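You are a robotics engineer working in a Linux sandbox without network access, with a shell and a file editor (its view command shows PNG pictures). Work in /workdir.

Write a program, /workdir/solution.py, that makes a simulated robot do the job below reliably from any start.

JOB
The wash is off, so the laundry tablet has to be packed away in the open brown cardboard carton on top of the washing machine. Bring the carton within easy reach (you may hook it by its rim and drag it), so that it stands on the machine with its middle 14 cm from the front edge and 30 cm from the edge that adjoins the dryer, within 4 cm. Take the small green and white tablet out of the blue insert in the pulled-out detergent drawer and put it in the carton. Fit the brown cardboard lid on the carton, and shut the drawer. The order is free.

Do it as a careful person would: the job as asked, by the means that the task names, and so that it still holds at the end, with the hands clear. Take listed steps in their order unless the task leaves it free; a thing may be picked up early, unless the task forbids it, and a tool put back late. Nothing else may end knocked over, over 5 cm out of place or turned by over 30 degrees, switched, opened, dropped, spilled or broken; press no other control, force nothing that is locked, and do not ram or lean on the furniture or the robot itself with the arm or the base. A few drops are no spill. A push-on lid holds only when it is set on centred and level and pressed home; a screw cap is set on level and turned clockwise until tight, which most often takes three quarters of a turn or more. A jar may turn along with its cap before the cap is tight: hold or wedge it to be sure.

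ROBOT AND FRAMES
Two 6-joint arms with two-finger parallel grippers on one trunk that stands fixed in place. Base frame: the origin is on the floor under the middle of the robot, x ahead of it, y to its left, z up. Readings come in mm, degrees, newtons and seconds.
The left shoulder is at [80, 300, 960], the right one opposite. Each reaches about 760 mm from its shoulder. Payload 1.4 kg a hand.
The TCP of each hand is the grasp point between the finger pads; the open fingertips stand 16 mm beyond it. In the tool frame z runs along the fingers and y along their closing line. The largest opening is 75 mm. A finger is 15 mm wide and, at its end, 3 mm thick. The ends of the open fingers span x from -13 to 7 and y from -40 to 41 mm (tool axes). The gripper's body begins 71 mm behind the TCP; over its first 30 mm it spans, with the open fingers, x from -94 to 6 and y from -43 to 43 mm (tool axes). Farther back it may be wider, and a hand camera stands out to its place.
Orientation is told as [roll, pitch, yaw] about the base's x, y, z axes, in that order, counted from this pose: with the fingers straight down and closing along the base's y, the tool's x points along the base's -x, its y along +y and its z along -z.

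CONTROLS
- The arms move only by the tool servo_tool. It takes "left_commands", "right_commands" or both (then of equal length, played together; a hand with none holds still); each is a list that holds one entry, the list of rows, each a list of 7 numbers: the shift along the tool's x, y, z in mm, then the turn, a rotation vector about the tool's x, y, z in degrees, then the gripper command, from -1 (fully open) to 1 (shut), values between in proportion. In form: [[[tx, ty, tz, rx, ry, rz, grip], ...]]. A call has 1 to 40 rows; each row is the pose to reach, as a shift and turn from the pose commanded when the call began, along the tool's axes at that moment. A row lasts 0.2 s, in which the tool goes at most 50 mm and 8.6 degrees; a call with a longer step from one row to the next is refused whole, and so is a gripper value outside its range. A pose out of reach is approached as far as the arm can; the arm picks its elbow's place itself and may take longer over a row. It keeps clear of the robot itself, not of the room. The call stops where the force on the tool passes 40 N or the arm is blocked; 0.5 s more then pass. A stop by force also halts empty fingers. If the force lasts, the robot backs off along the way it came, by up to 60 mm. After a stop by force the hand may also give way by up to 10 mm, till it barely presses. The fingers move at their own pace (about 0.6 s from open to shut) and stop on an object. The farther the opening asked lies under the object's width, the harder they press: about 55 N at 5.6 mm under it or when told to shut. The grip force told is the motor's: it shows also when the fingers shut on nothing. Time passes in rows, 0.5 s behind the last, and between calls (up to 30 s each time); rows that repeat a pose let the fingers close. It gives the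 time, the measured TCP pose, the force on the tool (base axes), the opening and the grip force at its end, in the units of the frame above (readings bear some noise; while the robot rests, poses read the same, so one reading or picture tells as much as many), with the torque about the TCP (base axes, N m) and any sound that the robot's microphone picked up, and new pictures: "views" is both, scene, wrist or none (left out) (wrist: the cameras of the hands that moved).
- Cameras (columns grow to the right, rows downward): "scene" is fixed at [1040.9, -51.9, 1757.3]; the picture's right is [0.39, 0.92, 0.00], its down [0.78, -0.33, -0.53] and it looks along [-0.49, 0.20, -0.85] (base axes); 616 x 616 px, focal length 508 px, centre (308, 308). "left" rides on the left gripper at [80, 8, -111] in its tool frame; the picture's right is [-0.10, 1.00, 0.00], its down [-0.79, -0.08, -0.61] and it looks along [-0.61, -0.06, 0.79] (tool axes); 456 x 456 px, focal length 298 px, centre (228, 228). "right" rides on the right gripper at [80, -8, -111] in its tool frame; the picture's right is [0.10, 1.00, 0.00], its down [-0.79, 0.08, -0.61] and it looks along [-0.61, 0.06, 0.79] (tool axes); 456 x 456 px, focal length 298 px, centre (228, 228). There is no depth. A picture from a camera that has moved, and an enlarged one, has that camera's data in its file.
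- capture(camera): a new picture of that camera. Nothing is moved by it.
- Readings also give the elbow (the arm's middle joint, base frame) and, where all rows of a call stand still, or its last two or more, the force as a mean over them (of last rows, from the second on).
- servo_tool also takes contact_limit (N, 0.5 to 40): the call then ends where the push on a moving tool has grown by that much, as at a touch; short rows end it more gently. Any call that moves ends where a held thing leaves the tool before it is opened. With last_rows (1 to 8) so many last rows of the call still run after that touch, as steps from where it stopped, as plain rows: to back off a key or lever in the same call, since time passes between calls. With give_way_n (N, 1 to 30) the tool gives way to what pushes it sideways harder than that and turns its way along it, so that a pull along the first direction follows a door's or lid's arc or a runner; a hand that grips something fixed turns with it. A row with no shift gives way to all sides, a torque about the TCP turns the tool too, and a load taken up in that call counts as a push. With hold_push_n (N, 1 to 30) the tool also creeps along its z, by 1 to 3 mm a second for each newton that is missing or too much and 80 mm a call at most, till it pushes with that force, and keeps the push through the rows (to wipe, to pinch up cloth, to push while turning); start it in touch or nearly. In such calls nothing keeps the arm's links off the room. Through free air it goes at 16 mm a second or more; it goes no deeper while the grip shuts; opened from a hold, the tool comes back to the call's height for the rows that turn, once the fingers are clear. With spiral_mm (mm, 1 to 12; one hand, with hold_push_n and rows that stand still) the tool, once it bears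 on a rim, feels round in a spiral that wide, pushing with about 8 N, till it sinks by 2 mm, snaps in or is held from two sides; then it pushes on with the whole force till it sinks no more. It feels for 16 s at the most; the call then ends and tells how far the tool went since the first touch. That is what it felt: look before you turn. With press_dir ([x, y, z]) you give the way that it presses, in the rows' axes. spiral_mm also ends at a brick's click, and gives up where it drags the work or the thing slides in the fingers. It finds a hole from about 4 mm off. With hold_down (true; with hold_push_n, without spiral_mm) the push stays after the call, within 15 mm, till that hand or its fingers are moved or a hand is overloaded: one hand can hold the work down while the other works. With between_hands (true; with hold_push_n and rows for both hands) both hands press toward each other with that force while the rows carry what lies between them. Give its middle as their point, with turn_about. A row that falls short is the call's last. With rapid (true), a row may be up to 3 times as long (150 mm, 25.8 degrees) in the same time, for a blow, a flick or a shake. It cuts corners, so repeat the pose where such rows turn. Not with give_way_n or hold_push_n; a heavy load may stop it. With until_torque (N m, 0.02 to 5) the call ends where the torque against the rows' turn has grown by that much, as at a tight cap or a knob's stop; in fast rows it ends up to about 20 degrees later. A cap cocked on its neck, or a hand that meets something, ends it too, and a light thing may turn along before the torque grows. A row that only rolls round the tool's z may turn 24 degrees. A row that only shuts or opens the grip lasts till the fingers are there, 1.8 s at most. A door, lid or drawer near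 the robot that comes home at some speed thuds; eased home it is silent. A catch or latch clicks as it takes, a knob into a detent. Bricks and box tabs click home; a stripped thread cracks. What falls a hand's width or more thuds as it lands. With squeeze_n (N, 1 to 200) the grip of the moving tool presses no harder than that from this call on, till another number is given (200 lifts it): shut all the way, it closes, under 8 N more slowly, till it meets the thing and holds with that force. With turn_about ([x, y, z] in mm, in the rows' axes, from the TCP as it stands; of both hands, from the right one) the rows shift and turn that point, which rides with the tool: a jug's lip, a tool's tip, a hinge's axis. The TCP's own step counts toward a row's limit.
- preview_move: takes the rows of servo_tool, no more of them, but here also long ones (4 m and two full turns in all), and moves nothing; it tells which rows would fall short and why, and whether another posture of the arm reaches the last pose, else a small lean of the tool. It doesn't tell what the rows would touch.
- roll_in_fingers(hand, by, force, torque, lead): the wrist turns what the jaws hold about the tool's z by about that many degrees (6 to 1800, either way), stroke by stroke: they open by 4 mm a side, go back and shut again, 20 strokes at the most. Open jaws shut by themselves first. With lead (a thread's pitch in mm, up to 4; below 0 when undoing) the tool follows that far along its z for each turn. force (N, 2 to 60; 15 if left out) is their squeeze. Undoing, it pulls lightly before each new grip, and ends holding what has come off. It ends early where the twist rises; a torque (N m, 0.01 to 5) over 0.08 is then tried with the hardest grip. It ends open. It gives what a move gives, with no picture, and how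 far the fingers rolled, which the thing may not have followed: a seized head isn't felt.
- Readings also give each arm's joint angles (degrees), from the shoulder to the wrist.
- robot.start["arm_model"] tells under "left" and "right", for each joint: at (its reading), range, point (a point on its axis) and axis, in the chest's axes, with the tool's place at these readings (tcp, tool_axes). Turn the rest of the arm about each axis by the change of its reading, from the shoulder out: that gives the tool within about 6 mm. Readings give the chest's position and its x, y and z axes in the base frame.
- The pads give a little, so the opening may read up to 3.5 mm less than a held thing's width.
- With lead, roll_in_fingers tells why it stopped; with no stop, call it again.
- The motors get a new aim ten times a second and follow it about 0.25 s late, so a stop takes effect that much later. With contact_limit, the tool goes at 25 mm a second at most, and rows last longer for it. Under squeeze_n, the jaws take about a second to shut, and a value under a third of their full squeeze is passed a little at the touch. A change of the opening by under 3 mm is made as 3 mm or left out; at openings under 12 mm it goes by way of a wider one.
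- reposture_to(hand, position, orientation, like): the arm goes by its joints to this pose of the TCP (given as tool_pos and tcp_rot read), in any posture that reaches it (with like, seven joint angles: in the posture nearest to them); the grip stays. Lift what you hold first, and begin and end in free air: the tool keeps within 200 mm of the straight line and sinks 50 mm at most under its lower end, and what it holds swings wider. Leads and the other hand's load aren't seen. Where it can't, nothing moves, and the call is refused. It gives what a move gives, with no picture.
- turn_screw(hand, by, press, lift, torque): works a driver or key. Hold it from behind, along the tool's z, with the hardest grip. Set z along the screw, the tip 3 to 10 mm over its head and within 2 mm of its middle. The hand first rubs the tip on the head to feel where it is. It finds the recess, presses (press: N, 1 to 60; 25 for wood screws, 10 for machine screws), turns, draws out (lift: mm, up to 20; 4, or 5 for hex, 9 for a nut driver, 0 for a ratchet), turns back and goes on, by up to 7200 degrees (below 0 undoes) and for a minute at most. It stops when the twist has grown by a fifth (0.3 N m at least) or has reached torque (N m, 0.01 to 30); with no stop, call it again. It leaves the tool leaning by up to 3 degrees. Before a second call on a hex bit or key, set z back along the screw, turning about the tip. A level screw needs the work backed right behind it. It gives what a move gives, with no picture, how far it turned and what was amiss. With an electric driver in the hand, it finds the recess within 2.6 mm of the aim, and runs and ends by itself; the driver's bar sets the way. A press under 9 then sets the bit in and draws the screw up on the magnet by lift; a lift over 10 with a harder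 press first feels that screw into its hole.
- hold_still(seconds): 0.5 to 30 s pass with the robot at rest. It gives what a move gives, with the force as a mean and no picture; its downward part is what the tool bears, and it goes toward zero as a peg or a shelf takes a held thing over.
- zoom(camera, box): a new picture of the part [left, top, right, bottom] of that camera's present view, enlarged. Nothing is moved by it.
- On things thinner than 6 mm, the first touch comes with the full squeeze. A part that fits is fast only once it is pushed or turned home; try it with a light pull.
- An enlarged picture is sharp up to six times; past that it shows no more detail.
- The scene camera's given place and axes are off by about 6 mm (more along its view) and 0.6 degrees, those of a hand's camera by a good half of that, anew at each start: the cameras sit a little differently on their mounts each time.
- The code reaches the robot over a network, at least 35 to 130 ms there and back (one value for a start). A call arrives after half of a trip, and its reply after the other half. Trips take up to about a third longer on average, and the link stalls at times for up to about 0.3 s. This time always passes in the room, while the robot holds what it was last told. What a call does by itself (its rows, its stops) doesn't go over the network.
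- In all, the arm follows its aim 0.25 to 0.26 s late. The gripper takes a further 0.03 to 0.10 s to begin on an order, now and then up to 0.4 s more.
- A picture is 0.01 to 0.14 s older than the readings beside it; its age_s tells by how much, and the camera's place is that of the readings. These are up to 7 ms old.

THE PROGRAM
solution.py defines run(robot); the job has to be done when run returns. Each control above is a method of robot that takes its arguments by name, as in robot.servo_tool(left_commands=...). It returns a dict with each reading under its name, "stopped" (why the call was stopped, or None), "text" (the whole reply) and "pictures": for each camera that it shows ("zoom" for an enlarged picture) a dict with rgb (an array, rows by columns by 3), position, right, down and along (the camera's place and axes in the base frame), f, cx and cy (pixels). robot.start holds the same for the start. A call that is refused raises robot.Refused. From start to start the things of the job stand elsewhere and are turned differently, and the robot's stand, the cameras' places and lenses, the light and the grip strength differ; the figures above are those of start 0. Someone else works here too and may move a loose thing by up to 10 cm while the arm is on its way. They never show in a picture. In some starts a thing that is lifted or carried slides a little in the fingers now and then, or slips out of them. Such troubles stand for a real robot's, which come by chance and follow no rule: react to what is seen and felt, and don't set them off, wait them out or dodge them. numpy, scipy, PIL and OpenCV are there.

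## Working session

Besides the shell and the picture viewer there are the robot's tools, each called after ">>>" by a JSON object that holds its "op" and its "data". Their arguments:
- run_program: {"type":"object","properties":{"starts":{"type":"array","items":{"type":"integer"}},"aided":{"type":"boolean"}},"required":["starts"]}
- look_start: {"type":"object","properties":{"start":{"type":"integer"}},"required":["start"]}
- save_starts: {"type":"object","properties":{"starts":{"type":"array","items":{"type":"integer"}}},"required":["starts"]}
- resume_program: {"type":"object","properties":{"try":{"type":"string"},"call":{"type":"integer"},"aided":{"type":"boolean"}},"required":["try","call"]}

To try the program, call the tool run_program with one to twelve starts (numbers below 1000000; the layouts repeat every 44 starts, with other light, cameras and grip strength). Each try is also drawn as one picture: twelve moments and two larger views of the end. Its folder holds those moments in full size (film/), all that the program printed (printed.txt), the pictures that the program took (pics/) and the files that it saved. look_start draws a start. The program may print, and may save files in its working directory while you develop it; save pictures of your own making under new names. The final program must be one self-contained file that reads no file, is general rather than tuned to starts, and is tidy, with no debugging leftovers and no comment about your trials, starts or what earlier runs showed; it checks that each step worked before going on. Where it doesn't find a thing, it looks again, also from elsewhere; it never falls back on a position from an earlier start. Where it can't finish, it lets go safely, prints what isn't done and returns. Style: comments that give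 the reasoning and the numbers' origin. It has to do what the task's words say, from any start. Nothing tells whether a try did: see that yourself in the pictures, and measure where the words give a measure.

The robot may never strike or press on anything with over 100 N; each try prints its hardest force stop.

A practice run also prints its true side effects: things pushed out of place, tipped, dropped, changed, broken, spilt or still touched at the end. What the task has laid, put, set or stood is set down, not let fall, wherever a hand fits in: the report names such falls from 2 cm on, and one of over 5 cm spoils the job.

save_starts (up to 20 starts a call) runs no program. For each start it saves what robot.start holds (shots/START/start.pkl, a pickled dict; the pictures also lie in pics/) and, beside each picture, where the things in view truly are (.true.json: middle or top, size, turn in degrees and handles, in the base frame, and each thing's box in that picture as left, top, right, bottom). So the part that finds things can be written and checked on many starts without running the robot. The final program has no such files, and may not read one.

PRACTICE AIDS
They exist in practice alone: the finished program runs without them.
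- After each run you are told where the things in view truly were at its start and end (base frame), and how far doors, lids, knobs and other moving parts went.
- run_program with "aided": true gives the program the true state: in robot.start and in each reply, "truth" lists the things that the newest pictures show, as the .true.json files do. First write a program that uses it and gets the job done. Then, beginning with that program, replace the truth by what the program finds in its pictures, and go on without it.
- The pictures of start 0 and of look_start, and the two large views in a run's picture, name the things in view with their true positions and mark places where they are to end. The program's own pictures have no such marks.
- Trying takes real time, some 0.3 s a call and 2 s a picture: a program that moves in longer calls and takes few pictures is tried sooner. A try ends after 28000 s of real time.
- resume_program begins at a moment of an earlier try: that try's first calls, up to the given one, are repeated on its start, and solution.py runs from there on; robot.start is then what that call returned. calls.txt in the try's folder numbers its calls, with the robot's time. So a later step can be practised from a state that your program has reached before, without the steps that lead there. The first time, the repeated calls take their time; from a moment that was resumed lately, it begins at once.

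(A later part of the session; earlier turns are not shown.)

>>> {"op": "run_program", "data": {"starts": [260,261,262,263,264,265,266,267,268,270,271,272]}}

```text
start 260: the program ran to its end; ended at 312 s after 222 calls; force stops 0; side effects: none; picture: runs/046_start260/film.png
truly, at the start (base frame, mm): keepsake box middle [758.0, 370.0, 898.0], turned 42.0 degrees; washing machine top top [690.0, 260.0, 850.0], turned -90.0 degrees; laundry tablet middle [504.0, -58.0, 754.0], turned -90.0 degrees; keepsake box lid middle [483.0, 342.0, 862.0], turned -78.0 degrees; washing machine detergent drawer middle [504.0, -83.0, 763.0], slid to 170.0 (shut 0.0, open 170.0); detergent insert middle [504.0, -58.0, 766.0], turned 0.0 degrees; washing machine programme dial middle [682.0, 19.0, 779.0], turned to 0.0 degrees (shut 0.0, open 300.0)
truly, at the end (base frame, mm): keepsake box middle [676.0, 194.0, 898.0], turned 85.0 degrees; keepsake box lid middle [677.0, 194.0, 936.0], turned -95.0 degrees; washing machine detergent drawer middle [504.0, 87.0, 763.0], slid to -0.0 (shut 0.0, open 170.0)
truly, parts that move: washing machine detergent drawer slides from 0 (shut) to 170 (open) mm: 170 at the start, -0 to 170 on the way, -0 at the end; washing machine programme dial turns from 0 (shut) to 300 (open) degrees: 0 at the start, 0 to 0 on the way, 0 at the end; washing machine start key slides from 0 (shut) to 2 (open) mm: -0 at the start, -0 to -0 on the way, -0 at the end; washing machine power key slides from 0 (shut) to 2 (open) mm: -0 at the start, -0 to -0 on the way, -0 at the end; washing machine door turns from 0 (shut) to 125 (open) degrees: 0 at the start, 0 to 0 on the way, 0 at the end
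Done.

start 261: the program ran to its end; ended at 278 s after 199 calls; force stops 0; side effects: none; picture: runs/046_start261/film.png
truly, at the start (base frame, mm): keepsake box middle [734.0, 314.0, 898.0], turned -97.0 degrees; washing machine top top [690.0, 210.0, 850.0], turned -90.0 degrees; laundry tablet middle [504.0, -108.0, 754.0], turned -90.0 degrees; keepsake box lid middle [523.0, 265.0, 862.0], turned -98.0 degrees; washing machine detergent drawer middle [504.0, -133.0, 763.0], slid to 170.0 (shut 0.0, open 170.0); detergent insert middle [504.0, -108.0, 766.0], turned 0.0 degrees; washing machine programme dial middle [682.0, -31.0, 779.0], turned to 0.0 degrees (shut 0.0, open 300.0)
truly, at the end (base frame, mm): keepsake box middle [672.0, 143.0, 898.0], turned -159.0 degrees; washing machine top top [690.0, 210.0, 850.0], turned -90.0 degrees; keepsake box lid middle [672.0, 145.0, 936.0], turned -159.0 degrees; washing machine detergent drawer middle [504.0, 37.0, 763.0], slid to 0.0 (shut 0.0, open 170.0)
truly, parts that move: washing machine detergent drawer slides from 0 (shut) to 170 (open) mm: 170 at the start, -0 to 170 on the way, 0 at the end; washing machine programme dial turns from 0 (shut) to 300 (open) degrees: 0 at the start, 0 to 0 on the way, 0 at the end; washing machine start key slides from 0 (shut) to 2 (open) mm: -0 at the start, -0 to -0 on the way, -0 at the end; washing machine power key slides from 0 (shut) to 2 (open) mm: -0 at the start, -0 to -0 on the way, -0 at the end; washing machine door turns from 0 (shut) to 125 (open) degrees: 0 at the start, 0 to 0 on the way, 0 at the end
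Done.

start 262: the program ran to its end; ended at 300 s after 233 calls; force stops 0; side effects: none; picture: runs/046_start262/film.png
truly, at the start (base frame, mm): keepsake box middle [781.0, 365.0, 898.0], turned 129.0 degrees; washing machine top top [640.0, 310.0, 850.0], turned -90.0 degrees; laundry tablet middle [454.0, -8.0, 754.0], turned -90.0 degrees; keepsake box lid middle [467.0, 371.0, 862.0], turned -38.0 degrees; washing machine detergent drawer middle [454.0, -33.0, 763.0], slid to 170.0 (shut 0.0, open 170.0); detergent insert middle [454.0, -8.0, 766.0], turned 0.0 degrees; washing machine programme dial middle [632.0, 69.0, 779.0], turned to 0.0 degrees (shut 0.0, open 300.0)
truly, at the end (base frame, mm): keepsake box middle [632.0, 226.0, 898.0], turned 129.0 degrees; washing machine top top [640.0, 310.0, 850.0], turned -90.0 degrees; keepsake box lid middle [633.0, 226.0, 936.0], turned -51.0 degrees; washing machine detergent drawer middle [454.0, 137.0, 763.0], slid to -0.0 (shut 0.0, open 170.0)
truly, parts that move: washing machine detergent drawer slides from 0 (shut) to 170 (open) mm: 170 at the start, -0 to 170 on the way, -0 at the end; washing machine programme dial turns from 0 (shut) to 300 (open) degrees: 0 at the start, 0 to 0 on the way, 0 at the end; washing machine start key slides from 0 (shut) to 2 (open) mm: -0 at the start, -0 to -0 on the way, -0 at the end; washing machine power key slides from 0 (shut) to 2 (open) mm: -0 at the start, -0 to -0 on the way, -0 at the end; washing machine door turns from 0 (shut) to 125 (open) degrees: 0 at the start, 0 to 0 on the way, 0 at the end
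Setback: the lid has been moved
Done.

start 263: the program ran to its end; ended at 366 s after 264 calls; force stops 0; side effects: none; picture: runs/046_start263/film.png
truly, at the start (base frame, mm): keepsake box middle [735.0, 449.0, 898.0], turned 51.0 degrees; washing machine top top [640.0, 310.0, 850.0], turned -90.0 degrees; laundry tablet middle [454.0, -8.0, 754.0], turned -90.0 degrees; keepsake box lid middle [442.0, 432.0, 862.0], turned -22.0 degrees; washing machine detergent drawer middle [454.0, -33.0, 763.0], slid to 170.0 (shut 0.0, open 170.0); detergent insert middle [454.0, -8.0, 766.0], turned 0.0 degrees; washing machine programme dial middle [632.0, 69.0, 779.0], turned to 0.0 degrees (shut 0.0, open 300.0)
truly, at the end (base frame, mm): keepsake box middle [625.0, 242.0, 898.0], turned 109.0 degrees; keepsake box lid middle [626.0, 243.0, 936.0], turned -71.0 degrees; washing machine detergent drawer middle [454.0, 137.0, 763.0], slid to 0.0 (shut 0.0, open 170.0)
truly, parts that move: washing machine detergent drawer slides from 0 (shut) to 170 (open) mm: 170 at the start, -0 to 170 on the way, 0 at the end; washing machine programme dial turns from 0 (shut) to 300 (open) degrees: 0 at the start, 0 to 0 on the way, 0 at the end; washing machine start key slides from 0 (shut) to 2 (open) mm: -0 at the start, -0 to -0 on the way, -0 at the end; washing machine power key slides from 0 (shut) to 2 (open) mm: -0 at the start, -0 to -0 on the way, -0 at the end; washing machine door turns from 0 (shut) to 125 (open) degrees: 0 at the start, 0 to 0 on the way, 0 at the end
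Setback: the carton has been moved too far to put the tablet in
Done.

start 264: the program ran to its end; ended at 295 s after 214 calls; force stops 0; side effects: none; picture: runs/046_start264/film.png
truly, at the start (base frame, mm): keepsake box middle [744.0, 394.0, 898.0], turned -14.0 degrees; washing machine top top [590.0, 260.0, 850.0], turned -90.0 degrees; laundry tablet middle [404.0, -58.0, 754.0], turned -90.0 degrees; keepsake box lid middle [388.0, 355.0, 862.0], turned -89.0 degrees; washing machine detergent drawer middle [404.0, -83.0, 763.0], slid to 170.0 (shut 0.0, open 170.0); detergent insert middle [404.0, -58.0, 766.0], turned 0.0 degrees; washing machine programme dial middle [582.0, 19.0, 779.0], turned to 0.0 degrees (shut 0.0, open 300.0); laundry soap bar middle [810.0, 206.0, 864.0], turned -90.0 degrees; washing machine start key middle [777.0, 27.0, 775.0], slid to -0.0 (shut 0.0, open 2.0); washing machine power key middle [832.0, 27.0, 775.0], slid to -0.0 (shut 0.0, open 2.0)
truly, at the end (base frame, mm): keepsake box middle [582.0, 189.0, 898.0], turned -87.0 degrees; keepsake box lid middle [583.0, 191.0, 936.0], turned -87.0 degrees; washing machine detergent drawer middle [404.0, 87.0, 763.0], slid to -0.0 (shut 0.0, open 170.0)
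truly, parts that move: washing machine detergent drawer slides from 0 (shut) to 170 (open) mm: 170 at the start, -0 to 170 on the way, -0 at the end; washing machine programme dial turns from 0 (shut) to 300 (open) degrees: 0 at the start, 0 to 0 on the way, 0 at the end; washing machine start key slides from 0 (shut) to 2 (open) mm: -0 at the start, -0 to -0 on the way, -0 at the end; washing machine power key slides from 0 (shut) to 2 (open) mm: -0 at the start, -0 to -0 on the way, -0 at the end; washing machine door turns from 0 (shut) to 125 (open) degrees: 0 at the start, 0 to 0 on the way, 0 at the end
Done.

start 265: the program ran to its end; ended at 303 s after 225 calls; force stops 0; side effects: none; picture: runs/046_start265/film.png
truly, at the start (base frame, mm): keepsake box middle [743.0, 327.0, 898.0], turned 96.0 degrees; washing machine top top [640.0, 310.0, 850.0], turned -90.0 degrees; laundry tablet middle [454.0, -8.0, 754.0], turned -90.0 degrees; keepsake box lid middle [467.0, 380.0, 862.0], turned -34.0 degrees; washing machine detergent drawer middle [454.0, -33.0, 763.0], slid to 170.0 (shut 0.0, open 170.0); detergent insert middle [454.0, -8.0, 766.0], turned 0.0 degrees; washing machine programme dial middle [632.0, 69.0, 779.0], turned to 0.0 degrees (shut 0.0, open 300.0)
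truly, at the end (base frame, mm): keepsake box middle [638.0, 218.0, 898.0], turned 115.0 degrees; keepsake box lid middle [639.0, 217.0, 936.0], turned -65.0 degrees; washing machine detergent drawer middle [454.0, 137.0, 763.0], slid to 0.0 (shut 0.0, open 170.0)
truly, parts that move: washing machine detergent drawer slides from 0 (shut) to 170 (open) mm: 170 at the start, -0 to 170 on the way, 0 at the end; washing machine programme dial turns from 0 (shut) to 300 (open) degrees: 0 at the start, 0 to 0 on the way, 0 at the end; washing machine start key slides from 0 (shut) to 2 (open) mm: -0 at the start, -0 to -0 on the way, -0 at the end; washing machine power key slides from 0 (shut) to 2 (open) mm: -0 at the start, -0 to -0 on the way, -0 at the end; washing machine door turns from 0 (shut) to 125 (open) degrees: 0 at the start, 0 to 0 on the way, 0 at the end
Done.

start 266: the program ran to its end; ended at 274 s after 193 calls; force stops 0; side effects: none; picture: runs/046_start266/film.png
truly, at the start (base frame, mm): keepsake box middle [775.0, 249.0, 898.0], turned 143.0 degrees; washing machine top top [740.0, 210.0, 850.0], turned -90.0 degrees; laundry tablet middle [554.0, -108.0, 754.0], turned -90.0 degrees; keepsake box lid middle [519.0, 307.0, 862.0], turned 105.0 degrees; washing machine detergent drawer middle [554.0, -133.0, 763.0], slid to 170.0 (shut 0.0, open 170.0); detergent insert middle [554.0, -108.0, 766.0], turned 0.0 degrees
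truly, at the end (base frame, mm): keepsake box middle [736.0, 122.0, 898.0], turned 114.0 degrees; washing machine top top [740.0, 210.0, 850.0], turned -90.0 degrees; keepsake box lid middle [735.0, 123.0, 936.0], turned 115.0 degrees; washing machine detergent drawer middle [554.0, 37.0, 763.0], slid to -0.0 (shut 0.0, open 170.0)
truly, parts that move: washing machine detergent drawer slides from 0 (shut) to 170 (open) mm: 170 at the start, -0 to 170 on the way, -0 at the end; washing machine drum turns from 0 (shut) to 360 (open) degrees: 0 at the start, 0 to 0 on the way, 0 at the end; washing machine door turns from 0 (shut) to 125 (open) degrees: 0 at the start, 0 to 0 on the way, 0 at the end; washing machine programme dial turns from 0 (shut) to 300 (open) degrees: 0 at the start, 0 to 0 on the way, 0 at the end; washing machine start key slides from 0 (shut) to 2 (open) mm: -0 at the start, -0 to -0 on the way, -0 at the end; washing machine power key slides from 0 (shut) to 2 (open) mm: -0 at the start, -0 to -0 on the way, -0 at the end
Done.

start 267: the program ran to its end; ended at 279 s after 210 calls; force stops 0; side effects: none; picture: runs/046_start267/film.png
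truly, at the start (base frame, mm): keepsake box middle [672.0, 358.0, 898.0], turned 8.0 degrees; washing machine top top [590.0, 260.0, 850.0], turned -90.0 degrees; laundry tablet middle [404.0, -58.0, 754.0], turned -90.0 degrees; keepsake box lid middle [392.0, 199.0, 862.0], turned 73.0 degrees; washing machine detergent drawer middle [404.0, -83.0, 763.0], slid to 170.0 (shut 0.0, open 170.0); detergent insert middle [404.0, -58.0, 766.0], turned 0.0 degrees; washing machine programme dial middle [582.0, 19.0, 779.0], turned to 0.0 degrees (shut 0.0, open 300.0)
truly, at the end (base frame, mm): keepsake box middle [603.0, 184.0, 898.0], turned 76.0 degrees; keepsake box lid middle [604.0, 185.0, 936.0], turned 76.0 degrees; washing machine detergent drawer middle [404.0, 87.0, 763.0], slid to -0.0 (shut 0.0, open 170.0)
truly, parts that move: washing machine detergent drawer slides from 0 (shut) to 170 (open) mm: 170 at the start, -0 to 170 on the way, -0 at the end; washing machine programme dial turns from 0 (shut) to 300 (open) degrees: 0 at the start, 0 to 0 on the way, 0 at the end; washing machine door turns from 0 (shut) to 125 (open) degrees: 0 at the start, 0 to 0 on the way, 0 at the end; washing machine start key slides from 0 (shut) to 2 (open) mm: -0 at the start, -0 to -0 on the way, -0 at the end; washing machine power key slides from 0 (shut) to 2 (open) mm: -0 at the start, -0 to -0 on the way, -0 at the end
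Done.

start 268: the program ran to its end; ended at 289 s after 219 calls; force stops 0; side effects: none; picture: runs/046_start268/film.png
truly, at the start (base frame, mm): keepsake box middle [715.0, 324.0, 898.0], turned -65.0 degrees; laundry tablet middle [504.0, -58.0, 754.0], turned -90.0 degrees; keepsake box lid middle [496.0, 405.0, 862.0], turned -97.0 degrees; washing machine detergent drawer middle [504.0, -83.0, 763.0], slid to 170.0 (shut 0.0, open 170.0); detergent insert middle [504.0, -58.0, 766.0], turned 0.0 degrees; washing machine programme dial middle [682.0, 19.0, 779.0], turned to 0.0 degrees (shut 0.0, open 300.0)
truly, at the end (base frame, mm): keepsake box middle [686.0, 186.0, 898.0], turned -91.0 degrees; keepsake box lid middle [687.0, 188.0, 936.0], turned -91.0 degrees; washing machine detergent drawer middle [504.0, 87.0, 763.0], slid to -0.0 (shut 0.0, open 170.0)
truly, parts that move: washing machine detergent drawer slides from 0 (shut) to 170 (open) mm: 170 at the start, -0 to 170 on the way, -0 at the end; washing machine programme dial turns from 0 (shut) to 300 (open) degrees: 0 at the start, 0 to 0 on the way, 0 at the end; washing machine start key slides from 0 (shut) to 2 (open) mm: -0 at the start, -0 to -0 on the way, -0 at the end; washing machine power key slides from 0 (shut) to 2 (open) mm: -0 at the start, -0 to -0 on the way, -0 at the end; washing machine door turns from 0 (shut) to 125 (open) degrees: 0 at the start, 0 to 0 on the way, 0 at the end
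Done.

start 270: the program ran to its end; ended at 291 s after 214 calls; force stops 0; side effects: none; picture: runs/046_start270/film.png
truly, at the start (base frame, mm): keepsake box middle [732.0, 395.0, 898.0], turned -19.0 degrees; washing machine top top [590.0, 260.0, 850.0], turned -90.0 degrees; laundry tablet middle [404.0, -58.0, 754.0], turned -90.0 degrees; keepsake box lid middle [411.0, 251.0, 862.0], turned 13.0 degrees; washing machine detergent drawer middle [404.0, -83.0, 763.0], slid to 170.0 (shut 0.0, open 170.0); detergent insert middle [404.0, -58.0, 766.0], turned 0.0 degrees; washing machine programme dial middle [582.0, 19.0, 779.0], turned to 0.0 degrees (shut 0.0, open 300.0)
truly, at the end (base frame, mm): keepsake box middle [582.0, 180.0, 898.0], turned -44.0 degrees; keepsake box lid middle [581.0, 178.0, 936.0], turned -44.0 degrees; washing machine detergent drawer middle [404.0, 87.0, 763.0], slid to -0.0 (shut 0.0, open 170.0)
truly, parts that move: washing machine detergent drawer slides from 0 (shut) to 170 (open) mm: 170 at the start, -0 to 170 on the way, -0 at the end; washing machine programme dial turns from 0 (shut) to 300 (open) degrees: 0 at the start, 0 to 0 on the way, 0 at the end; washing machine start key slides from 0 (shut) to 2 (open) mm: -0 at the start, -0 to -0 on the way, -0 at the end; washing machine power key slides from 0 (shut) to 2 (open) mm: -0 at the start, -0 to -0 on the way, -0 at the end; washing machine door turns from 0 (shut) to 125 (open) degrees: 0 at the start, 0 to 0 on the way, 0 at the end
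Done.

start 271: the program ran to its end; ended at 244 s after 176 calls; force stops 0; side effects: none; picture: runs/046_start271/film.png
truly, at the start (base frame, mm): keepsake box middle [746.0, 403.0, 898.0], turned 6.0 degrees; washing machine top top [640.0, 310.0, 850.0], turned -90.0 degrees; laundry tablet middle [454.0, -8.0, 754.0], turned -90.0 degrees; keepsake box lid middle [440.0, 443.0, 862.0], turned 61.0 degrees; washing machine detergent drawer middle [454.0, -33.0, 763.0], slid to 170.0 (shut 0.0, open 170.0); detergent insert middle [454.0, -8.0, 766.0], turned 0.0 degrees; washing machine programme dial middle [632.0, 69.0, 779.0], turned to 0.0 degrees (shut 0.0, open 300.0); laundry soap bar middle [818.0, 210.0, 864.0], turned -90.0 degrees
truly, at the end (base frame, mm): keepsake box middle [625.0, 249.0, 898.0], turned 4.0 degrees; keepsake box lid middle [625.0, 250.0, 936.0], turned 4.0 degrees; washing machine detergent drawer middle [454.0, 137.0, 763.0], slid to -0.0 (shut 0.0, open 170.0)
truly, parts that move: washing machine detergent drawer slides from 0 (shut) to 170 (open) mm: 170 at the start, -0 to 170 on the way, -0 at the end; washing machine programme dial turns from 0 (shut) to 300 (open) degrees: 0 at the start, 0 to 0 on the way, 0 at the end; washing machine start key slides from 0 (shut) to 2 (open) mm: -0 at the start, -0 to -0 on the way, -0 at the end; washing machine power key slides from 0 (shut) to 2 (open) mm: -0 at the start, -0 to -0 on the way, -0 at the end; washing machine door turns from 0 (shut) to 125 (open) degrees: 0 at the start, 0 to 0 on the way, 0 at the end
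Done.

start 272: the program ran to its end; ended at 293 s after 207 calls; force stops 0; side effects: none; picture: runs/046_start272/film.png
truly, at the start (base frame, mm): keepsake box middle [609.0, 443.0, 898.0], turned -94.0 degrees; washing machine top top [640.0, 310.0, 850.0], turned -90.0 degrees; laundry tablet middle [454.0, -8.0, 754.0], turned -90.0 degrees; keepsake box lid middle [424.0, 397.0, 862.0], turned -78.0 degrees; washing machine detergent drawer middle [454.0, -33.0, 763.0], slid to 170.0 (shut 0.0, open 170.0); detergent insert middle [454.0, -8.0, 766.0], turned 0.0 degrees; washing machine programme dial middle [632.0, 69.0, 779.0], turned to 0.0 degrees (shut 0.0, open 300.0)
truly, at the end (base frame, mm): keepsake box middle [641.0, 253.0, 898.0], turned -94.0 degrees; keepsake box lid middle [641.0, 255.0, 936.0], turned -94.0 degrees; washing machine detergent drawer middle [454.0, 137.0, 763.0], slid to -0.0 (shut 0.0, open 170.0)
truly, parts that move: washing machine detergent drawer slides from 0 (shut) to 170 (open) mm: 170 at the start, -0 to 170 on the way, -0 at the end; washing machine programme dial turns from 0 (shut) to 300 (open) degrees: 0 at the start, 0 to 0 on the way, 0 at the end; washing machine door turns from 0 (shut) to 125 (open) degrees: 0 at the start, 0 to 0 on the way, 0 at the end; washing machine start key slides from 0 (shut) to 2 (open) mm: -0 at the start, -0 to -0 on the way, -0 at the end; washing machine power key slides from 0 (shut) to 2 (open) mm: -0 at the start, -0 to -0 on the way, -0 at the end
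Setback: the finger has slipped on the lid
Done.
```

```bash
cd /workdir/dev; cp final.py final_046.py; cat > tab.py <<'EOF'
"last picture of each try that shows the tablet"
import sys,glob,cv2,numpy as np,os
ims=[]
for d in sorted(glob.glob(f'/workdir/runs/{sys.argv[1]}_*')):
    for f in sorted(glob.glob(d+'/pics/*.png'))[::-1]:
        im=cv2.imread(f); x=cv2.GaussianBlur(im.astype(np.float32),(0,0),2); t=x.sum(2); x/=np.median(x[t>=np.percentile(t,75)],0); b,g,r=np.moveaxis(x,-1,0)
        if (np.minimum(g-r,2.5*(g-b)+.6*(g-r))/(x.mean(2)+.15)>.2).sum()>400: break
    im=cv2.resize(im,(230,230),interpolation=cv2.INTER_AREA); cv2.putText(im,d.split('start')[1]+' '+os.path.basename(f)[:-4],(4,14),0,.45,(0,0,255),1); ims.append(im)
while len(ims)%6: ims.append(0*ims[0])
cv2.imwrite('m.png',np.vstack([np.hstack(ims[i:i+6]) for i in range(0,len(ims),6)]))
EOF
python3 tab.py 046
```

```text
(no output)
```

View /workdir/dev/m.png

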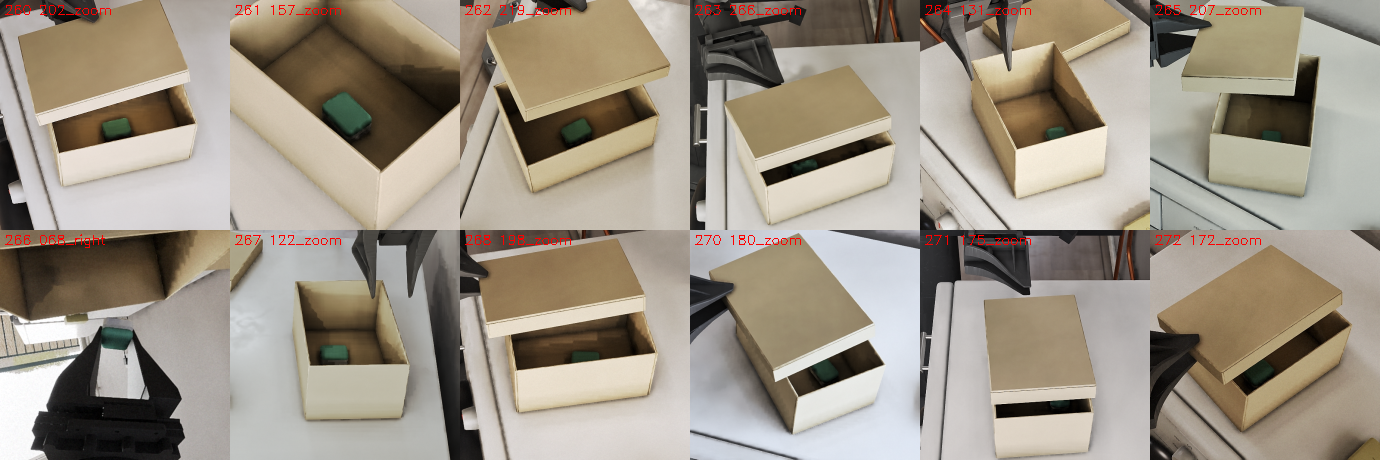

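View /workdir/runs/046_start266/film.png

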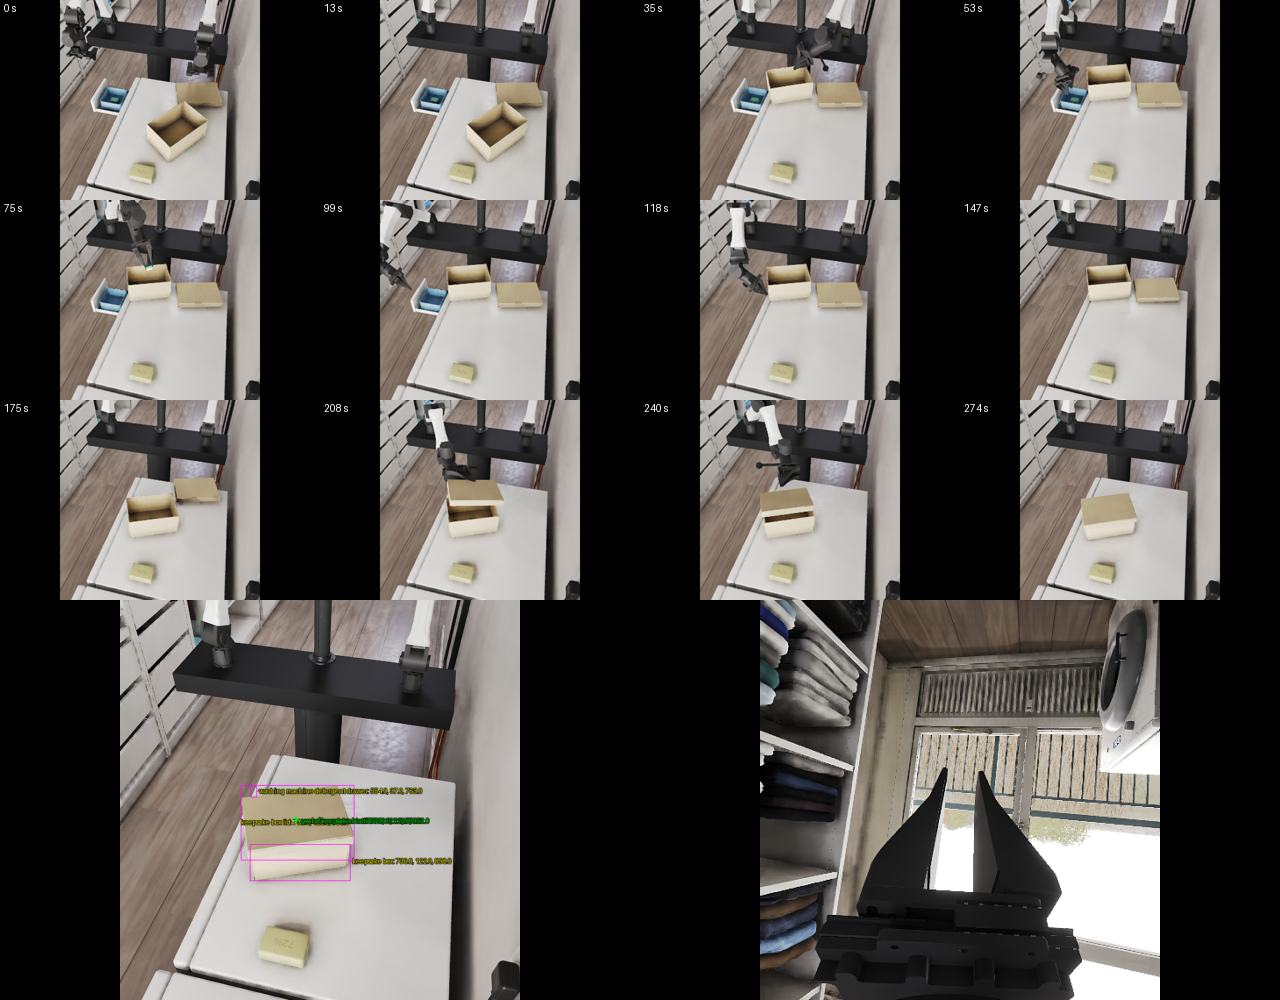

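>>> {"op": "run_program", "data": {"starts": [273,274,275,276,277,280,281,282,283,284,286,287]}}

```text
start 273: the program ran to its end; ended at 307 s after 227 calls; force stops 0; side effects: none; picture: runs/047_start273/film.png
truly, at the start (base frame, mm): keepsake box middle [769.0, 377.0, 898.0], turned -8.0 degrees; laundry tablet middle [504.0, 42.0, 754.0], turned -90.0 degrees; keepsake box lid middle [476.0, 352.0, 862.0], turned 175.0 degrees; washing machine detergent drawer middle [504.0, 17.0, 763.0], slid to 170.0 (shut 0.0, open 170.0); detergent insert middle [504.0, 42.0, 766.0], turned 0.0 degrees; washing machine programme dial middle [682.0, 119.0, 779.0], turned to 0.0 degrees (shut 0.0, open 300.0)
truly, at the end (base frame, mm): keepsake box middle [683.0, 282.0, 898.0], turned -13.0 degrees; washing machine top top [690.0, 360.0, 850.0], turned -90.0 degrees; keepsake box lid middle [685.0, 282.0, 936.0], turned 167.0 degrees; washing machine detergent drawer middle [504.0, 187.0, 763.0], slid to 0.0 (shut 0.0, open 170.0)
truly, parts that move: washing machine detergent drawer slides from 0 (shut) to 170 (open) mm: 170 at the start, 0 to 170 on the way, 0 at the end; washing machine programme dial turns from 0 (shut) to 300 (open) degrees: 0 at the start, 0 to 0 on the way, 0 at the end; washing machine start key slides from 0 (shut) to 2 (open) mm: -0 at the start, -0 to -0 on the way, -0 at the end; washing machine power key slides from 0 (shut) to 2 (open) mm: -0 at the start, -0 to -0 on the way, -0 at the end; washing machine door turns from 0 (shut) to 125 (open) degrees: 0 at the start, 0 to 0 on the way, 0 at the end
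Setback: the lid has been moved
Done.

start 274: the program ran to its end; ended at 278 s after 218 calls; force stops 0; side effects: none; picture: runs/047_start274/film.png
truly, at the start (base frame, mm): keepsake box middle [689.0, 288.0, 898.0], turned 56.0 degrees; washing machine top top [640.0, 310.0, 850.0], turned -90.0 degrees; laundry tablet middle [454.0, -8.0, 754.0], turned -90.0 degrees; keepsake box lid middle [429.0, 412.0, 862.0], turned 74.0 degrees; washing machine detergent drawer middle [454.0, -33.0, 763.0], slid to 170.0 (shut 0.0, open 170.0); detergent insert middle [454.0, -8.0, 766.0], turned 0.0 degrees; washing machine programme dial middle [632.0, 69.0, 779.0], turned to 0.0 degrees (shut 0.0, open 300.0)
truly, at the end (base frame, mm): keepsake box middle [636.0, 235.0, 898.0], turned 59.0 degrees; keepsake box lid middle [637.0, 235.0, 936.0], turned 59.0 degrees; washing machine detergent drawer middle [454.0, 137.0, 763.0], slid to 0.0 (shut 0.0, open 170.0)
truly, parts that move: washing machine detergent drawer slides from 0 (shut) to 170 (open) mm: 170 at the start, -0 to 170 on the way, 0 at the end; washing machine programme dial turns from 0 (shut) to 300 (open) degrees: 0 at the start, 0 to 0 on the way, 0 at the end; washing machine start key slides from 0 (shut) to 2 (open) mm: -0 at the start, -0 to -0 on the way, -0 at the end; washing machine power key slides from 0 (shut) to 2 (open) mm: -0 at the start, -0 to -0 on the way, -0 at the end; washing machine door turns from 0 (shut) to 125 (open) degrees: 0 at the start, 0 to 0 on the way, 0 at the end
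Done.

start 275: the program ran to its end; ended at 305 s after 229 calls; force stops 0; side effects: none; picture: runs/047_start275/film.png
truly, at the start (base frame, mm): keepsake box middle [702.0, 428.0, 898.0], turned 163.0 degrees; washing machine top top [640.0, 310.0, 850.0], turned -90.0 degrees; laundry tablet middle [454.0, -8.0, 754.0], turned -90.0 degrees; keepsake box lid middle [463.0, 410.0, 862.0], turned -167.0 degrees; washing machine detergent drawer middle [454.0, -33.0, 763.0], slid to 170.0 (shut 0.0, open 170.0); detergent insert middle [454.0, -8.0, 766.0], turned 0.0 degrees; washing machine programme dial middle [632.0, 69.0, 779.0], turned to 0.0 degrees (shut 0.0, open 300.0); laundry soap bar middle [805.0, 210.0, 864.0], turned -90.0 degrees
truly, at the end (base frame, mm): keepsake box middle [641.0, 241.0, 898.0], turned -174.0 degrees; washing machine top top [640.0, 310.0, 850.0], turned -90.0 degrees; keepsake box lid middle [642.0, 242.0, 936.0], turned -174.0 degrees; washing machine detergent drawer middle [454.0, 137.0, 763.0], slid to -0.0 (shut 0.0, open 170.0)
truly, parts that move: washing machine detergent drawer slides from 0 (shut) to 170 (open) mm: 170 at the start, -0 to 170 on the way, -0 at the end; washing machine programme dial turns from 0 (shut) to 300 (open) degrees: 0 at the start, 0 to 0 on the way, 0 at the end; washing machine start key slides from 0 (shut) to 2 (open) mm: -0 at the start, -0 to -0 on the way, -0 at the end; washing machine power key slides from 0 (shut) to 2 (open) mm: -0 at the start, -0 to -0 on the way, -0 at the end; washing machine door turns from 0 (shut) to 125 (open) degrees: 0 at the start, 0 to 0 on the way, 0 at the end
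Done.

start 276: the program ran to its end; ended at 299 s after 208 calls; force stops 0; side effects: none; picture: runs/047_start276/film.png
truly, at the start (base frame, mm): keepsake box middle [640.0, 379.0, 898.0], turned -146.0 degrees; washing machine top top [590.0, 260.0, 850.0], turned -90.0 degrees; laundry tablet middle [404.0, -58.0, 754.0], turned -90.0 degrees; keepsake box lid middle [384.0, 288.0, 862.0], turned 104.0 degrees; washing machine detergent drawer middle [404.0, -83.0, 763.0], slid to 170.0 (shut 0.0, open 170.0); washing machine programme dial middle [582.0, 19.0, 779.0], turned to 0.0 degrees (shut 0.0, open 300.0); detergent insert middle [404.0, -58.0, 766.0], turned 0.0 degrees; laundry soap bar middle [810.0, 134.0, 864.0], turned -90.0 degrees; washing machine door middle [588.0, 11.0, 510.0], turned to 0.0 degrees (shut 0.0, open 125.0)
truly, at the end (base frame, mm): keepsake box middle [572.0, 197.0, 898.0], turned -150.0 degrees; laundry tablet middle [585.0, 223.0, 862.0], turned -148.0 degrees; keepsake box lid middle [601.0, 82.0, 908.0], turned 24.0 degrees; washing machine detergent drawer middle [404.0, 87.0, 763.0], slid to -0.0 (shut 0.0, open 170.0); washing machine programme dial middle [582.0, 19.0, 779.0], turned to 0.0 degrees (shut 0.0, open 300.0)
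truly, parts that move: washing machine detergent drawer slides from 0 (shut) to 170 (open) mm: 170 at the start, -0 to 170 on the way, -0 at the end; washing machine programme dial turns from 0 (shut) to 300 (open) degrees: 0 at the start, 0 to 0 on the way, 0 at the end; washing machine door turns from 0 (shut) to 125 (open) degrees: 0 at the start, 0 to 0 on the way, 0 at the end
Setback: the hand fell short
Setback: the carton and the lid aren't both to be seen
Setback: the carton and the lid aren't both to be seen
Setback: the carton and the lid aren't both to be seen
Setback: the carton and the lid aren't both to be seen
Setback: the carton and the lid aren't both to be seen
Setback: the carton and the lid aren't both to be seen
Setback: the carton and the lid aren't both to be seen
Setback: the carton and the lid aren't both to be seen
Setback: the carton and the lid aren't both to be seen
Setback: the carton and the lid aren't both to be seen
Setback: the carton and the lid aren't both to be seen
Setback: the carton and the lid aren't both to be seen
Setback: the carton and the lid aren't both to be seen
Not done: the lid isn't home

start 277: the program ran to its end; ended at 301 s after 235 calls; force stops 0; side effects: none; picture: runs/047_start277/film.png
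truly, at the start (base frame, mm): keepsake box middle [758.0, 208.0, 898.0], turned 20.0 degrees; laundry tablet middle [504.0, -108.0, 754.0], turned -90.0 degrees; keepsake box lid middle [509.0, 178.0, 862.0], turned 46.0 degrees; washing machine detergent drawer middle [504.0, -133.0, 763.0], slid to 170.0 (shut 0.0, open 170.0); detergent insert middle [504.0, -108.0, 766.0], turned 0.0 degrees; washing machine programme dial middle [682.0, -31.0, 779.0], turned to 0.0 degrees (shut 0.0, open 300.0)
truly, at the end (base frame, mm): keepsake box middle [680.0, 148.0, 898.0], turned -12.0 degrees; washing machine top top [690.0, 210.0, 850.0], turned -90.0 degrees; keepsake box lid middle [681.0, 149.0, 936.0], turned -12.0 degrees; washing machine detergent drawer middle [504.0, 37.0, 763.0], slid to -0.0 (shut 0.0, open 170.0)
truly, parts that move: washing machine detergent drawer slides from 0 (shut) to 170 (open) mm: 170 at the start, -0 to 170 on the way, -0 at the end; washing machine programme dial turns from 0 (shut) to 300 (open) degrees: 0 at the start, 0 to 0 on the way, 0 at the end; washing machine start key slides from 0 (shut) to 2 (open) mm: -0 at the start, -0 to -0 on the way, -0 at the end; washing machine power key slides from 0 (shut) to 2 (open) mm: -0 at the start, -0 to -0 on the way, -0 at the end; washing machine drum turns from 0 (shut) to 360 (open) degrees: 0 at the start, 0 to 0 on the way, 0 at the end; washing machine door turns from 0 (shut) to 125 (open) degrees: 0 at the start, 0 to 0 on the way, 0 at the end
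Done.

start 280: the program ran to its end; ended at 278 s after 200 calls; force stops 0; side effects: none; picture: runs/047_start280/film.png
truly, at the start (base frame, mm): keepsake box middle [783.0, 331.0, 898.0], turned -178.0 degrees; washing machine top top [640.0, 210.0, 850.0], turned -90.0 degrees; laundry tablet middle [454.0, -108.0, 754.0], turned -90.0 degrees; keepsake box lid middle [467.0, 133.0, 862.0], turned -136.0 degrees; washing machine detergent drawer middle [454.0, -133.0, 763.0], slid to 170.0 (shut 0.0, open 170.0); detergent insert middle [454.0, -108.0, 766.0], turned 0.0 degrees; washing machine programme dial middle [632.0, -31.0, 779.0], turned to 0.0 degrees (shut 0.0, open 300.0)
truly, at the end (base frame, mm): keepsake box middle [628.0, 141.0, 898.0], turned -180.0 degrees; washing machine top top [640.0, 210.0, 850.0], turned -90.0 degrees; keepsake box lid middle [627.0, 142.0, 936.0], turned -180.0 degrees; washing machine detergent drawer middle [454.0, 37.0, 763.0], slid to -0.0 (shut 0.0, open 170.0)
truly, parts that move: washing machine detergent drawer slides from 0 (shut) to 170 (open) mm: 170 at the start, -0 to 170 on the way, -0 at the end; washing machine programme dial turns from 0 (shut) to 300 (open) degrees: 0 at the start, 0 to 0 on the way, 0 at the end; washing machine door turns from 0 (shut) to 125 (open) degrees: 0 at the start, 0 to 0 on the way, 0 at the end; washing machine power key slides from 0 (shut) to 2 (open) mm: -0 at the start, -0 to -0 on the way, -0 at the end; washing machine start key slides from 0 (shut) to 2 (open) mm: -0 at the start, -0 to -0 on the way, -0 at the end
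Setback: the lid has been moved
Done.

start 281: the program ran to its end; ended at 300 s after 224 calls; force stops 0; side effects: none; picture: runs/047_start281/film.png
truly, at the start (base frame, mm): keepsake box middle [714.0, 377.0, 898.0], turned 9.0 degrees; washing machine top top [640.0, 210.0, 850.0], turned -90.0 degrees; laundry tablet middle [454.0, -108.0, 754.0], turned -90.0 degrees; keepsake box lid middle [494.0, 332.0, 862.0], turned 96.0 degrees; washing machine detergent drawer middle [454.0, -133.0, 763.0], slid to 170.0 (shut 0.0, open 170.0); detergent insert middle [454.0, -108.0, 766.0], turned 0.0 degrees; washing machine programme dial middle [632.0, -31.0, 779.0], turned to 0.0 degrees (shut 0.0, open 300.0)
truly, at the end (base frame, mm): keepsake box middle [634.0, 142.0, 898.0], turned -81.0 degrees; keepsake box lid middle [635.0, 144.0, 936.0], turned 99.0 degrees; washing machine detergent drawer middle [454.0, 37.0, 763.0], slid to -0.0 (shut 0.0, open 170.0)
truly, parts that move: washing machine detergent drawer slides from 0 (shut) to 170 (open) mm: 170 at the start, -0 to 170 on the way, -0 at the end; washing machine programme dial turns from 0 (shut) to 300 (open) degrees: 0 at the start, 0 to 0 on the way, 0 at the end; washing machine start key slides from 0 (shut) to 2 (open) mm: -0 at the start, -0 to -0 on the way, -0 at the end; washing machine power key slides from 0 (shut) to 2 (open) mm: -0 at the start, -0 to -0 on the way, -0 at the end; washing machine door turns from 0 (shut) to 125 (open) degrees: 0 at the start, 0 to 0 on the way, 0 at the end
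Done.

start 282: the program ran to its end; ended at 329 s after 230 calls; force stops 0; side effects: none; picture: runs/047_start282/film.png
truly, at the start (base frame, mm): keepsake box middle [660.0, 563.0, 898.0], turned 127.0 degrees; washing machine top top [590.0, 460.0, 850.0], turned -90.0 degrees; laundry tablet middle [404.0, 142.0, 754.0], turned -90.0 degrees; keepsake box lid middle [384.0, 515.0, 862.0], turned 84.0 degrees; washing machine detergent drawer middle [404.0, 117.0, 763.0], slid to 170.0 (shut 0.0, open 170.0)
truly, at the end (base frame, mm): keepsake box middle [579.0, 380.0, 898.0], turned 78.0 degrees; keepsake box lid middle [578.0, 379.0, 936.0], turned 78.0 degrees; washing machine detergent drawer middle [404.0, 287.0, 763.0], slid to 0.1 (shut 0.0, open 170.0); folded t-shirt middle [374.0, -804.0, 1109.0], turned 179.0 degrees; folded t-shirt middle [384.0, -806.0, 1165.0], turned 179.0 degrees; folded t-shirt middle [375.0, -802.0, 1221.0], turned -179.0 degrees; folded t-shirt middle [381.0, -808.0, 1193.0], turned 179.0 degrees; folded t-shirt middle [383.0, -805.0, 1081.0], turned 180.0 degrees; folded t-shirt middle [382.0, -814.0, 1137.0], turned -180.0 degrees
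truly, parts that move: washing machine detergent drawer slides from 0 (shut) to 170 (open) mm: 170 at the start, -0 to 170 on the way, 0.1 at the end; washing machine programme dial turns from 0 (shut) to 300 (open) degrees: 0 at the start, 0 to 0 on the way, 0 at the end; washing machine start key slides from 0 (shut) to 2 (open) mm: -0 at the start, -0 to -0 on the way, -0 at the end; washing machine power key slides from 0 (shut) to 2 (open) mm: -0 at the start, -0 to -0 on the way, -0 at the end; washing machine door turns from 0 (shut) to 125 (open) degrees: 0 at the start, 0 to 0 on the way, 0 at the end
Done.

start 283: the program ran to its end; ended at 267 s after 203 calls; force stops 1, the hardest at 40 N; side effects: none; picture: runs/047_start283/film.png
truly, at the start (base frame, mm): keepsake box middle [669.0, 567.0, 898.0], turned 147.0 degrees; washing machine top top [590.0, 460.0, 850.0], turned -90.0 degrees; laundry tablet middle [404.0, 142.0, 754.0], turned -90.0 degrees; keepsake box lid middle [375.0, 565.0, 862.0], turned -73.0 degrees; washing machine detergent drawer middle [404.0, 117.0, 763.0], slid to 170.0 (shut 0.0, open 170.0)
truly, at the end (base frame, mm): keepsake box middle [591.0, 381.0, 898.0], turned 89.0 degrees; keepsake box lid middle [590.0, 383.0, 936.0], turned -91.0 degrees; washing machine detergent drawer middle [404.0, 287.0, 763.0], slid to 0.0 (shut 0.0, open 170.0); folded t-shirt middle [375.0, -802.0, 1221.0], turned -179.0 degrees; folded t-shirt middle [384.0, -806.0, 1165.0], turned 179.0 degrees; folded t-shirt middle [374.0, -804.0, 1109.0], turned 179.0 degrees; folded t-shirt middle [381.0, -808.0, 1193.0], turned 179.0 degrees; folded t-shirt middle [382.0, -814.0, 1137.0], turned -180.0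 degrees; folded t-shirt middle [383.0, -805.0, 1081.0], turned 180.0 degrees
truly, parts that move: washing machine detergent drawer slides from 0 (shut) to 170 (open) mm: 170 at the start, -0 to 170 on the way, 0 at the end; washing machine programme dial turns from 0 (shut) to 300 (open) degrees: 0 at the start, 0 to 0 on the way, 0 at the end; washing machine door turns from 0 (shut) to 125 (open) degrees: 0 at the start, 0 to 0 on the way, 0 at the end; washing machine start key slides from 0 (shut) to 2 (open) mm: -0 at the start, -0 to -0 on the way, -0 at the end; washing machine power key slides from 0 (shut) to 2 (open) mm: -0 at the start, -0 to -0 on the way, -0 at the end
Done.

start 284: the program ran to its end; ended at 261 s after 189 calls; force stops 0; side effects: none; picture: runs/047_start284/film.png
truly, at the start (base frame, mm): keepsake box middle [741.0, 379.0, 898.0], turned 8.0 degrees; washing machine top top [590.0, 360.0, 850.0], turned -90.0 degrees; laundry tablet middle [404.0, 42.0, 754.0], turned -90.0 degrees; keepsake box lid middle [453.0, 229.0, 862.0], turned 100.0 degrees; washing machine detergent drawer middle [404.0, 17.0, 763.0], slid to 170.0 (shut 0.0, open 170.0); detergent insert middle [404.0, 42.0, 766.0], turned 0.0 degrees; washing machine programme dial middle [582.0, 119.0, 779.0], turned to 0.0 degrees (shut 0.0, open 300.0)
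truly, at the end (base frame, mm): keepsake box middle [587.0, 266.0, 898.0], turned 25.0 degrees; keepsake box lid middle [586.0, 265.0, 936.0], turned 25.0 degrees; washing machine detergent drawer middle [404.0, 187.0, 763.0], slid to 0.0 (shut 0.0, open 170.0)
truly, parts that move: washing machine detergent drawer slides from 0 (shut) to 170 (open) mm: 170 at the start, 0 to 170 on the way, 0 at the end; washing machine programme dial turns from 0 (shut) to 300 (open) degrees: 0 at the start, 0 to 0 on the way, 0 at the end; washing machine start key slides from 0 (shut) to 2 (open) mm: -0 at the start, -0 to -0 on the way, -0 at the end; washing machine power key slides from 0 (shut) to 2 (open) mm: -0 at the start, -0 to -0 on the way, -0 at the end; washing machine door turns from 0 (shut) to 125 (open) degrees: 0 at the start, 0 to 0 on the way, 0 at the end
Done.

start 286: the program ran to its end; ended at 242 s after 183 calls; force stops 0; side effects: none; picture: runs/047_start286/film.png
truly, at the start (base frame, mm): keepsake box middle [627.0, 595.0, 898.0], turned 35.0 degrees; washing machine top top [590.0, 460.0, 850.0], turned -90.0 degrees; laundry tablet middle [404.0, 142.0, 754.0], turned -90.0 degrees; keepsake box lid middle [381.0, 530.0, 862.0], turned -86.0 degrees; washing machine detergent drawer middle [404.0, 117.0, 763.0], slid to 170.0 (shut 0.0, open 170.0)
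truly, at the end (base frame, mm): keepsake box middle [580.0, 384.0, 898.0], turned 82.0 degrees; keepsake box lid middle [581.0, 386.0, 936.0], turned -98.0 degrees; washing machine detergent drawer middle [404.0, 287.0, 763.0], slid to 0.0 (shut 0.0, open 170.0); folded t-shirt middle [375.0, -802.0, 1221.0], turned -179.0 degrees; folded t-shirt middle [384.0, -806.0, 1165.0], turned 179.0 degrees; folded t-shirt middle [381.0, -808.0, 1193.0], turned 179.0 degrees; folded t-shirt middle [374.0, -804.0, 1109.0], turned 179.0 degrees; folded t-shirt middle [382.0, -814.0, 1137.0], turned -180.0 degrees; folded t-shirt middle [383.0, -805.0, 1081.0], turned 180.0 degrees
truly, parts that move: washing machine detergent drawer slides from 0 (shut) to 170 (open) mm: 170 at the start, -0 to 170 on the way, 0 at the end; washing machine programme dial turns from 0 (shut) to 300 (open) degrees: 0 at the start, 0 to 0 on the way, 0 at the end; washing machine door turns from 0 (shut) to 125 (open) degrees: 0 at the start, 0 to 0 on the way, 0 at the end; washing machine start key slides from 0 (shut) to 2 (open) mm: -0 at the start, -0 to -0 on the way, -0 at the end
Done.

start 287: the program ran to its end; ended at 353 s after 263 calls; force stops 0; side effects: none; picture: runs/047_start287/film.png
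truly, at the start (base frame, mm): keepsake box middle [712.0, 526.0, 898.0], turned -88.0 degrees; washing machine top top [590.0, 360.0, 850.0], turned -90.0 degrees; laundry tablet middle [404.0, 42.0, 754.0], turned -90.0 degrees; keepsake box lid middle [387.0, 458.0, 862.0], turned -135.0 degrees; washing machine detergent drawer middle [404.0, 17.0, 763.0], slid to 170.0 (shut 0.0, open 170.0); washing machine programme dial middle [582.0, 119.0, 779.0], turned to 0.0 degrees (shut 0.0, open 300.0); detergent insert middle [404.0, 42.0, 766.0], turned 0.0 degrees; laundry soap bar middle [810.0, 310.0, 864.0], turned -90.0 degrees; washing machine start key middle [777.0, 127.0, 775.0], slid to -0.0 (shut 0.0, open 2.0)
truly, at the end (base frame, mm): keepsake box middle [594.0, 284.0, 898.0], turned -41.0 degrees; washing machine top top [590.0, 360.0, 850.0], turned -90.0 degrees; keepsake box lid middle [595.0, 284.0, 936.0], turned 139.0 degrees; washing machine detergent drawer middle [404.0, 187.0, 763.0], slid to -0.0 (shut 0.0, open 170.0)
truly, parts that move: washing machine detergent drawer slides from 0 (shut) to 170 (open) mm: 170 at the start, -0 to 170 on the way, -0 at the end; washing machine programme dial turns from 0 (shut) to 300 (open) degrees: 0 at the start, 0 to 0 on the way, 0 at the end; washing machine start key slides from 0 (shut) to 2 (open) mm: -0 at the start, -0 to -0 on the way, -0 at the end; washing machine power key slides from 0 (shut) to 2 (open) mm: -0 at the start, -0 to -0 on the way, -0 at the end; washing machine door turns from 0 (shut) to 125 (open) degrees: 0 at the start, 0 to 0 on the way, 0 at the end
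Setback: the lid has been moved
Done.
```

```bash
cd /workdir/runs/047_start276; sed -n 118,165p calls.txt | cut -c1-200; ls pics/*.png | xargs -n1 basename | tr '\n' ' ' | cut -c400-1600
```

```text
118 155.8 s zoom
119 158.6 s servo_tool
120 163.2 s servo_tool
121 163.3 s zoom
122 164.2 s servo_tool
123 164.3 s capture
124 165.2 s servo_tool
125 167.2 s servo_tool
126 168.0 s servo_tool
127 168.8 s servo_tool
128 170.6 s servo_tool
129 173.2 s servo_tool
130 173.3 s zoom
131 173.4 s zoom
132 174.5 s servo_tool
133 175.3 s servo_tool
134 176.1 s servo_tool
135 178.5 s servo_tool
136 178.6 s zoom
137 178.7 s zoom
138 181.1 s servo_tool
139 182.2 s servo_tool
140 182.3 s zoom
141 188.8 s servo_tool
142 189.8 s servo_tool
143 189.8 s zoom
144 190.1 s zoom
145 191.3 s servo_tool
146 192.1 s servo_tool
147 194.1 s servo_tool
148 194.9 s servo_tool
149 196.1 s servo_tool
150 196.9 s servo_tool
151 199.6 s servo_tool
152 200.6 s servo_tool
153 202.2 s servo_tool
154 203.1 s servo_tool
155 203.9 s servo_tool
156 211.3 s servo_tool
157 211.4 s capture
158 212.5 s zoom
159 215.3 s servo_tool
160 217.1 s servo_tool
161 217.2 s capture
162 218.4 s zoom
163 220.6 s servo_tool
164 222.4 s servo_tool
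165 222.5 s capture
 114_zoom.png 117_zoom.png 122_left.png 130_zoom.png 135_scene.png 136_zoom.png 137_zoom.png 138_zoom.png 142_zoom.png 144_right.png 152_zoom.png 153_zoom.png 158_zoom.png 159_zoom.png 162_zoom.png 166_zoom.png 167_zoom.png 182_scene.png 183_zoom.png 186_scene.png 187_zoom.png 190_scene.png 191_zoom.png 194_scene.png 195_zoom.png 198_scene.png 199_zoom.png 202_scene.png 203_zoom.png 206_scene.png 207_zoom.png 210_scene.png 211_zoom.png 214_scene.png 215_zoom.png 218_scene.png 219_zoom.png 222_scene.png 223_zoom.png 226_scene.png 227_zoom.png 230_scene.png 231_zoom.png 
```

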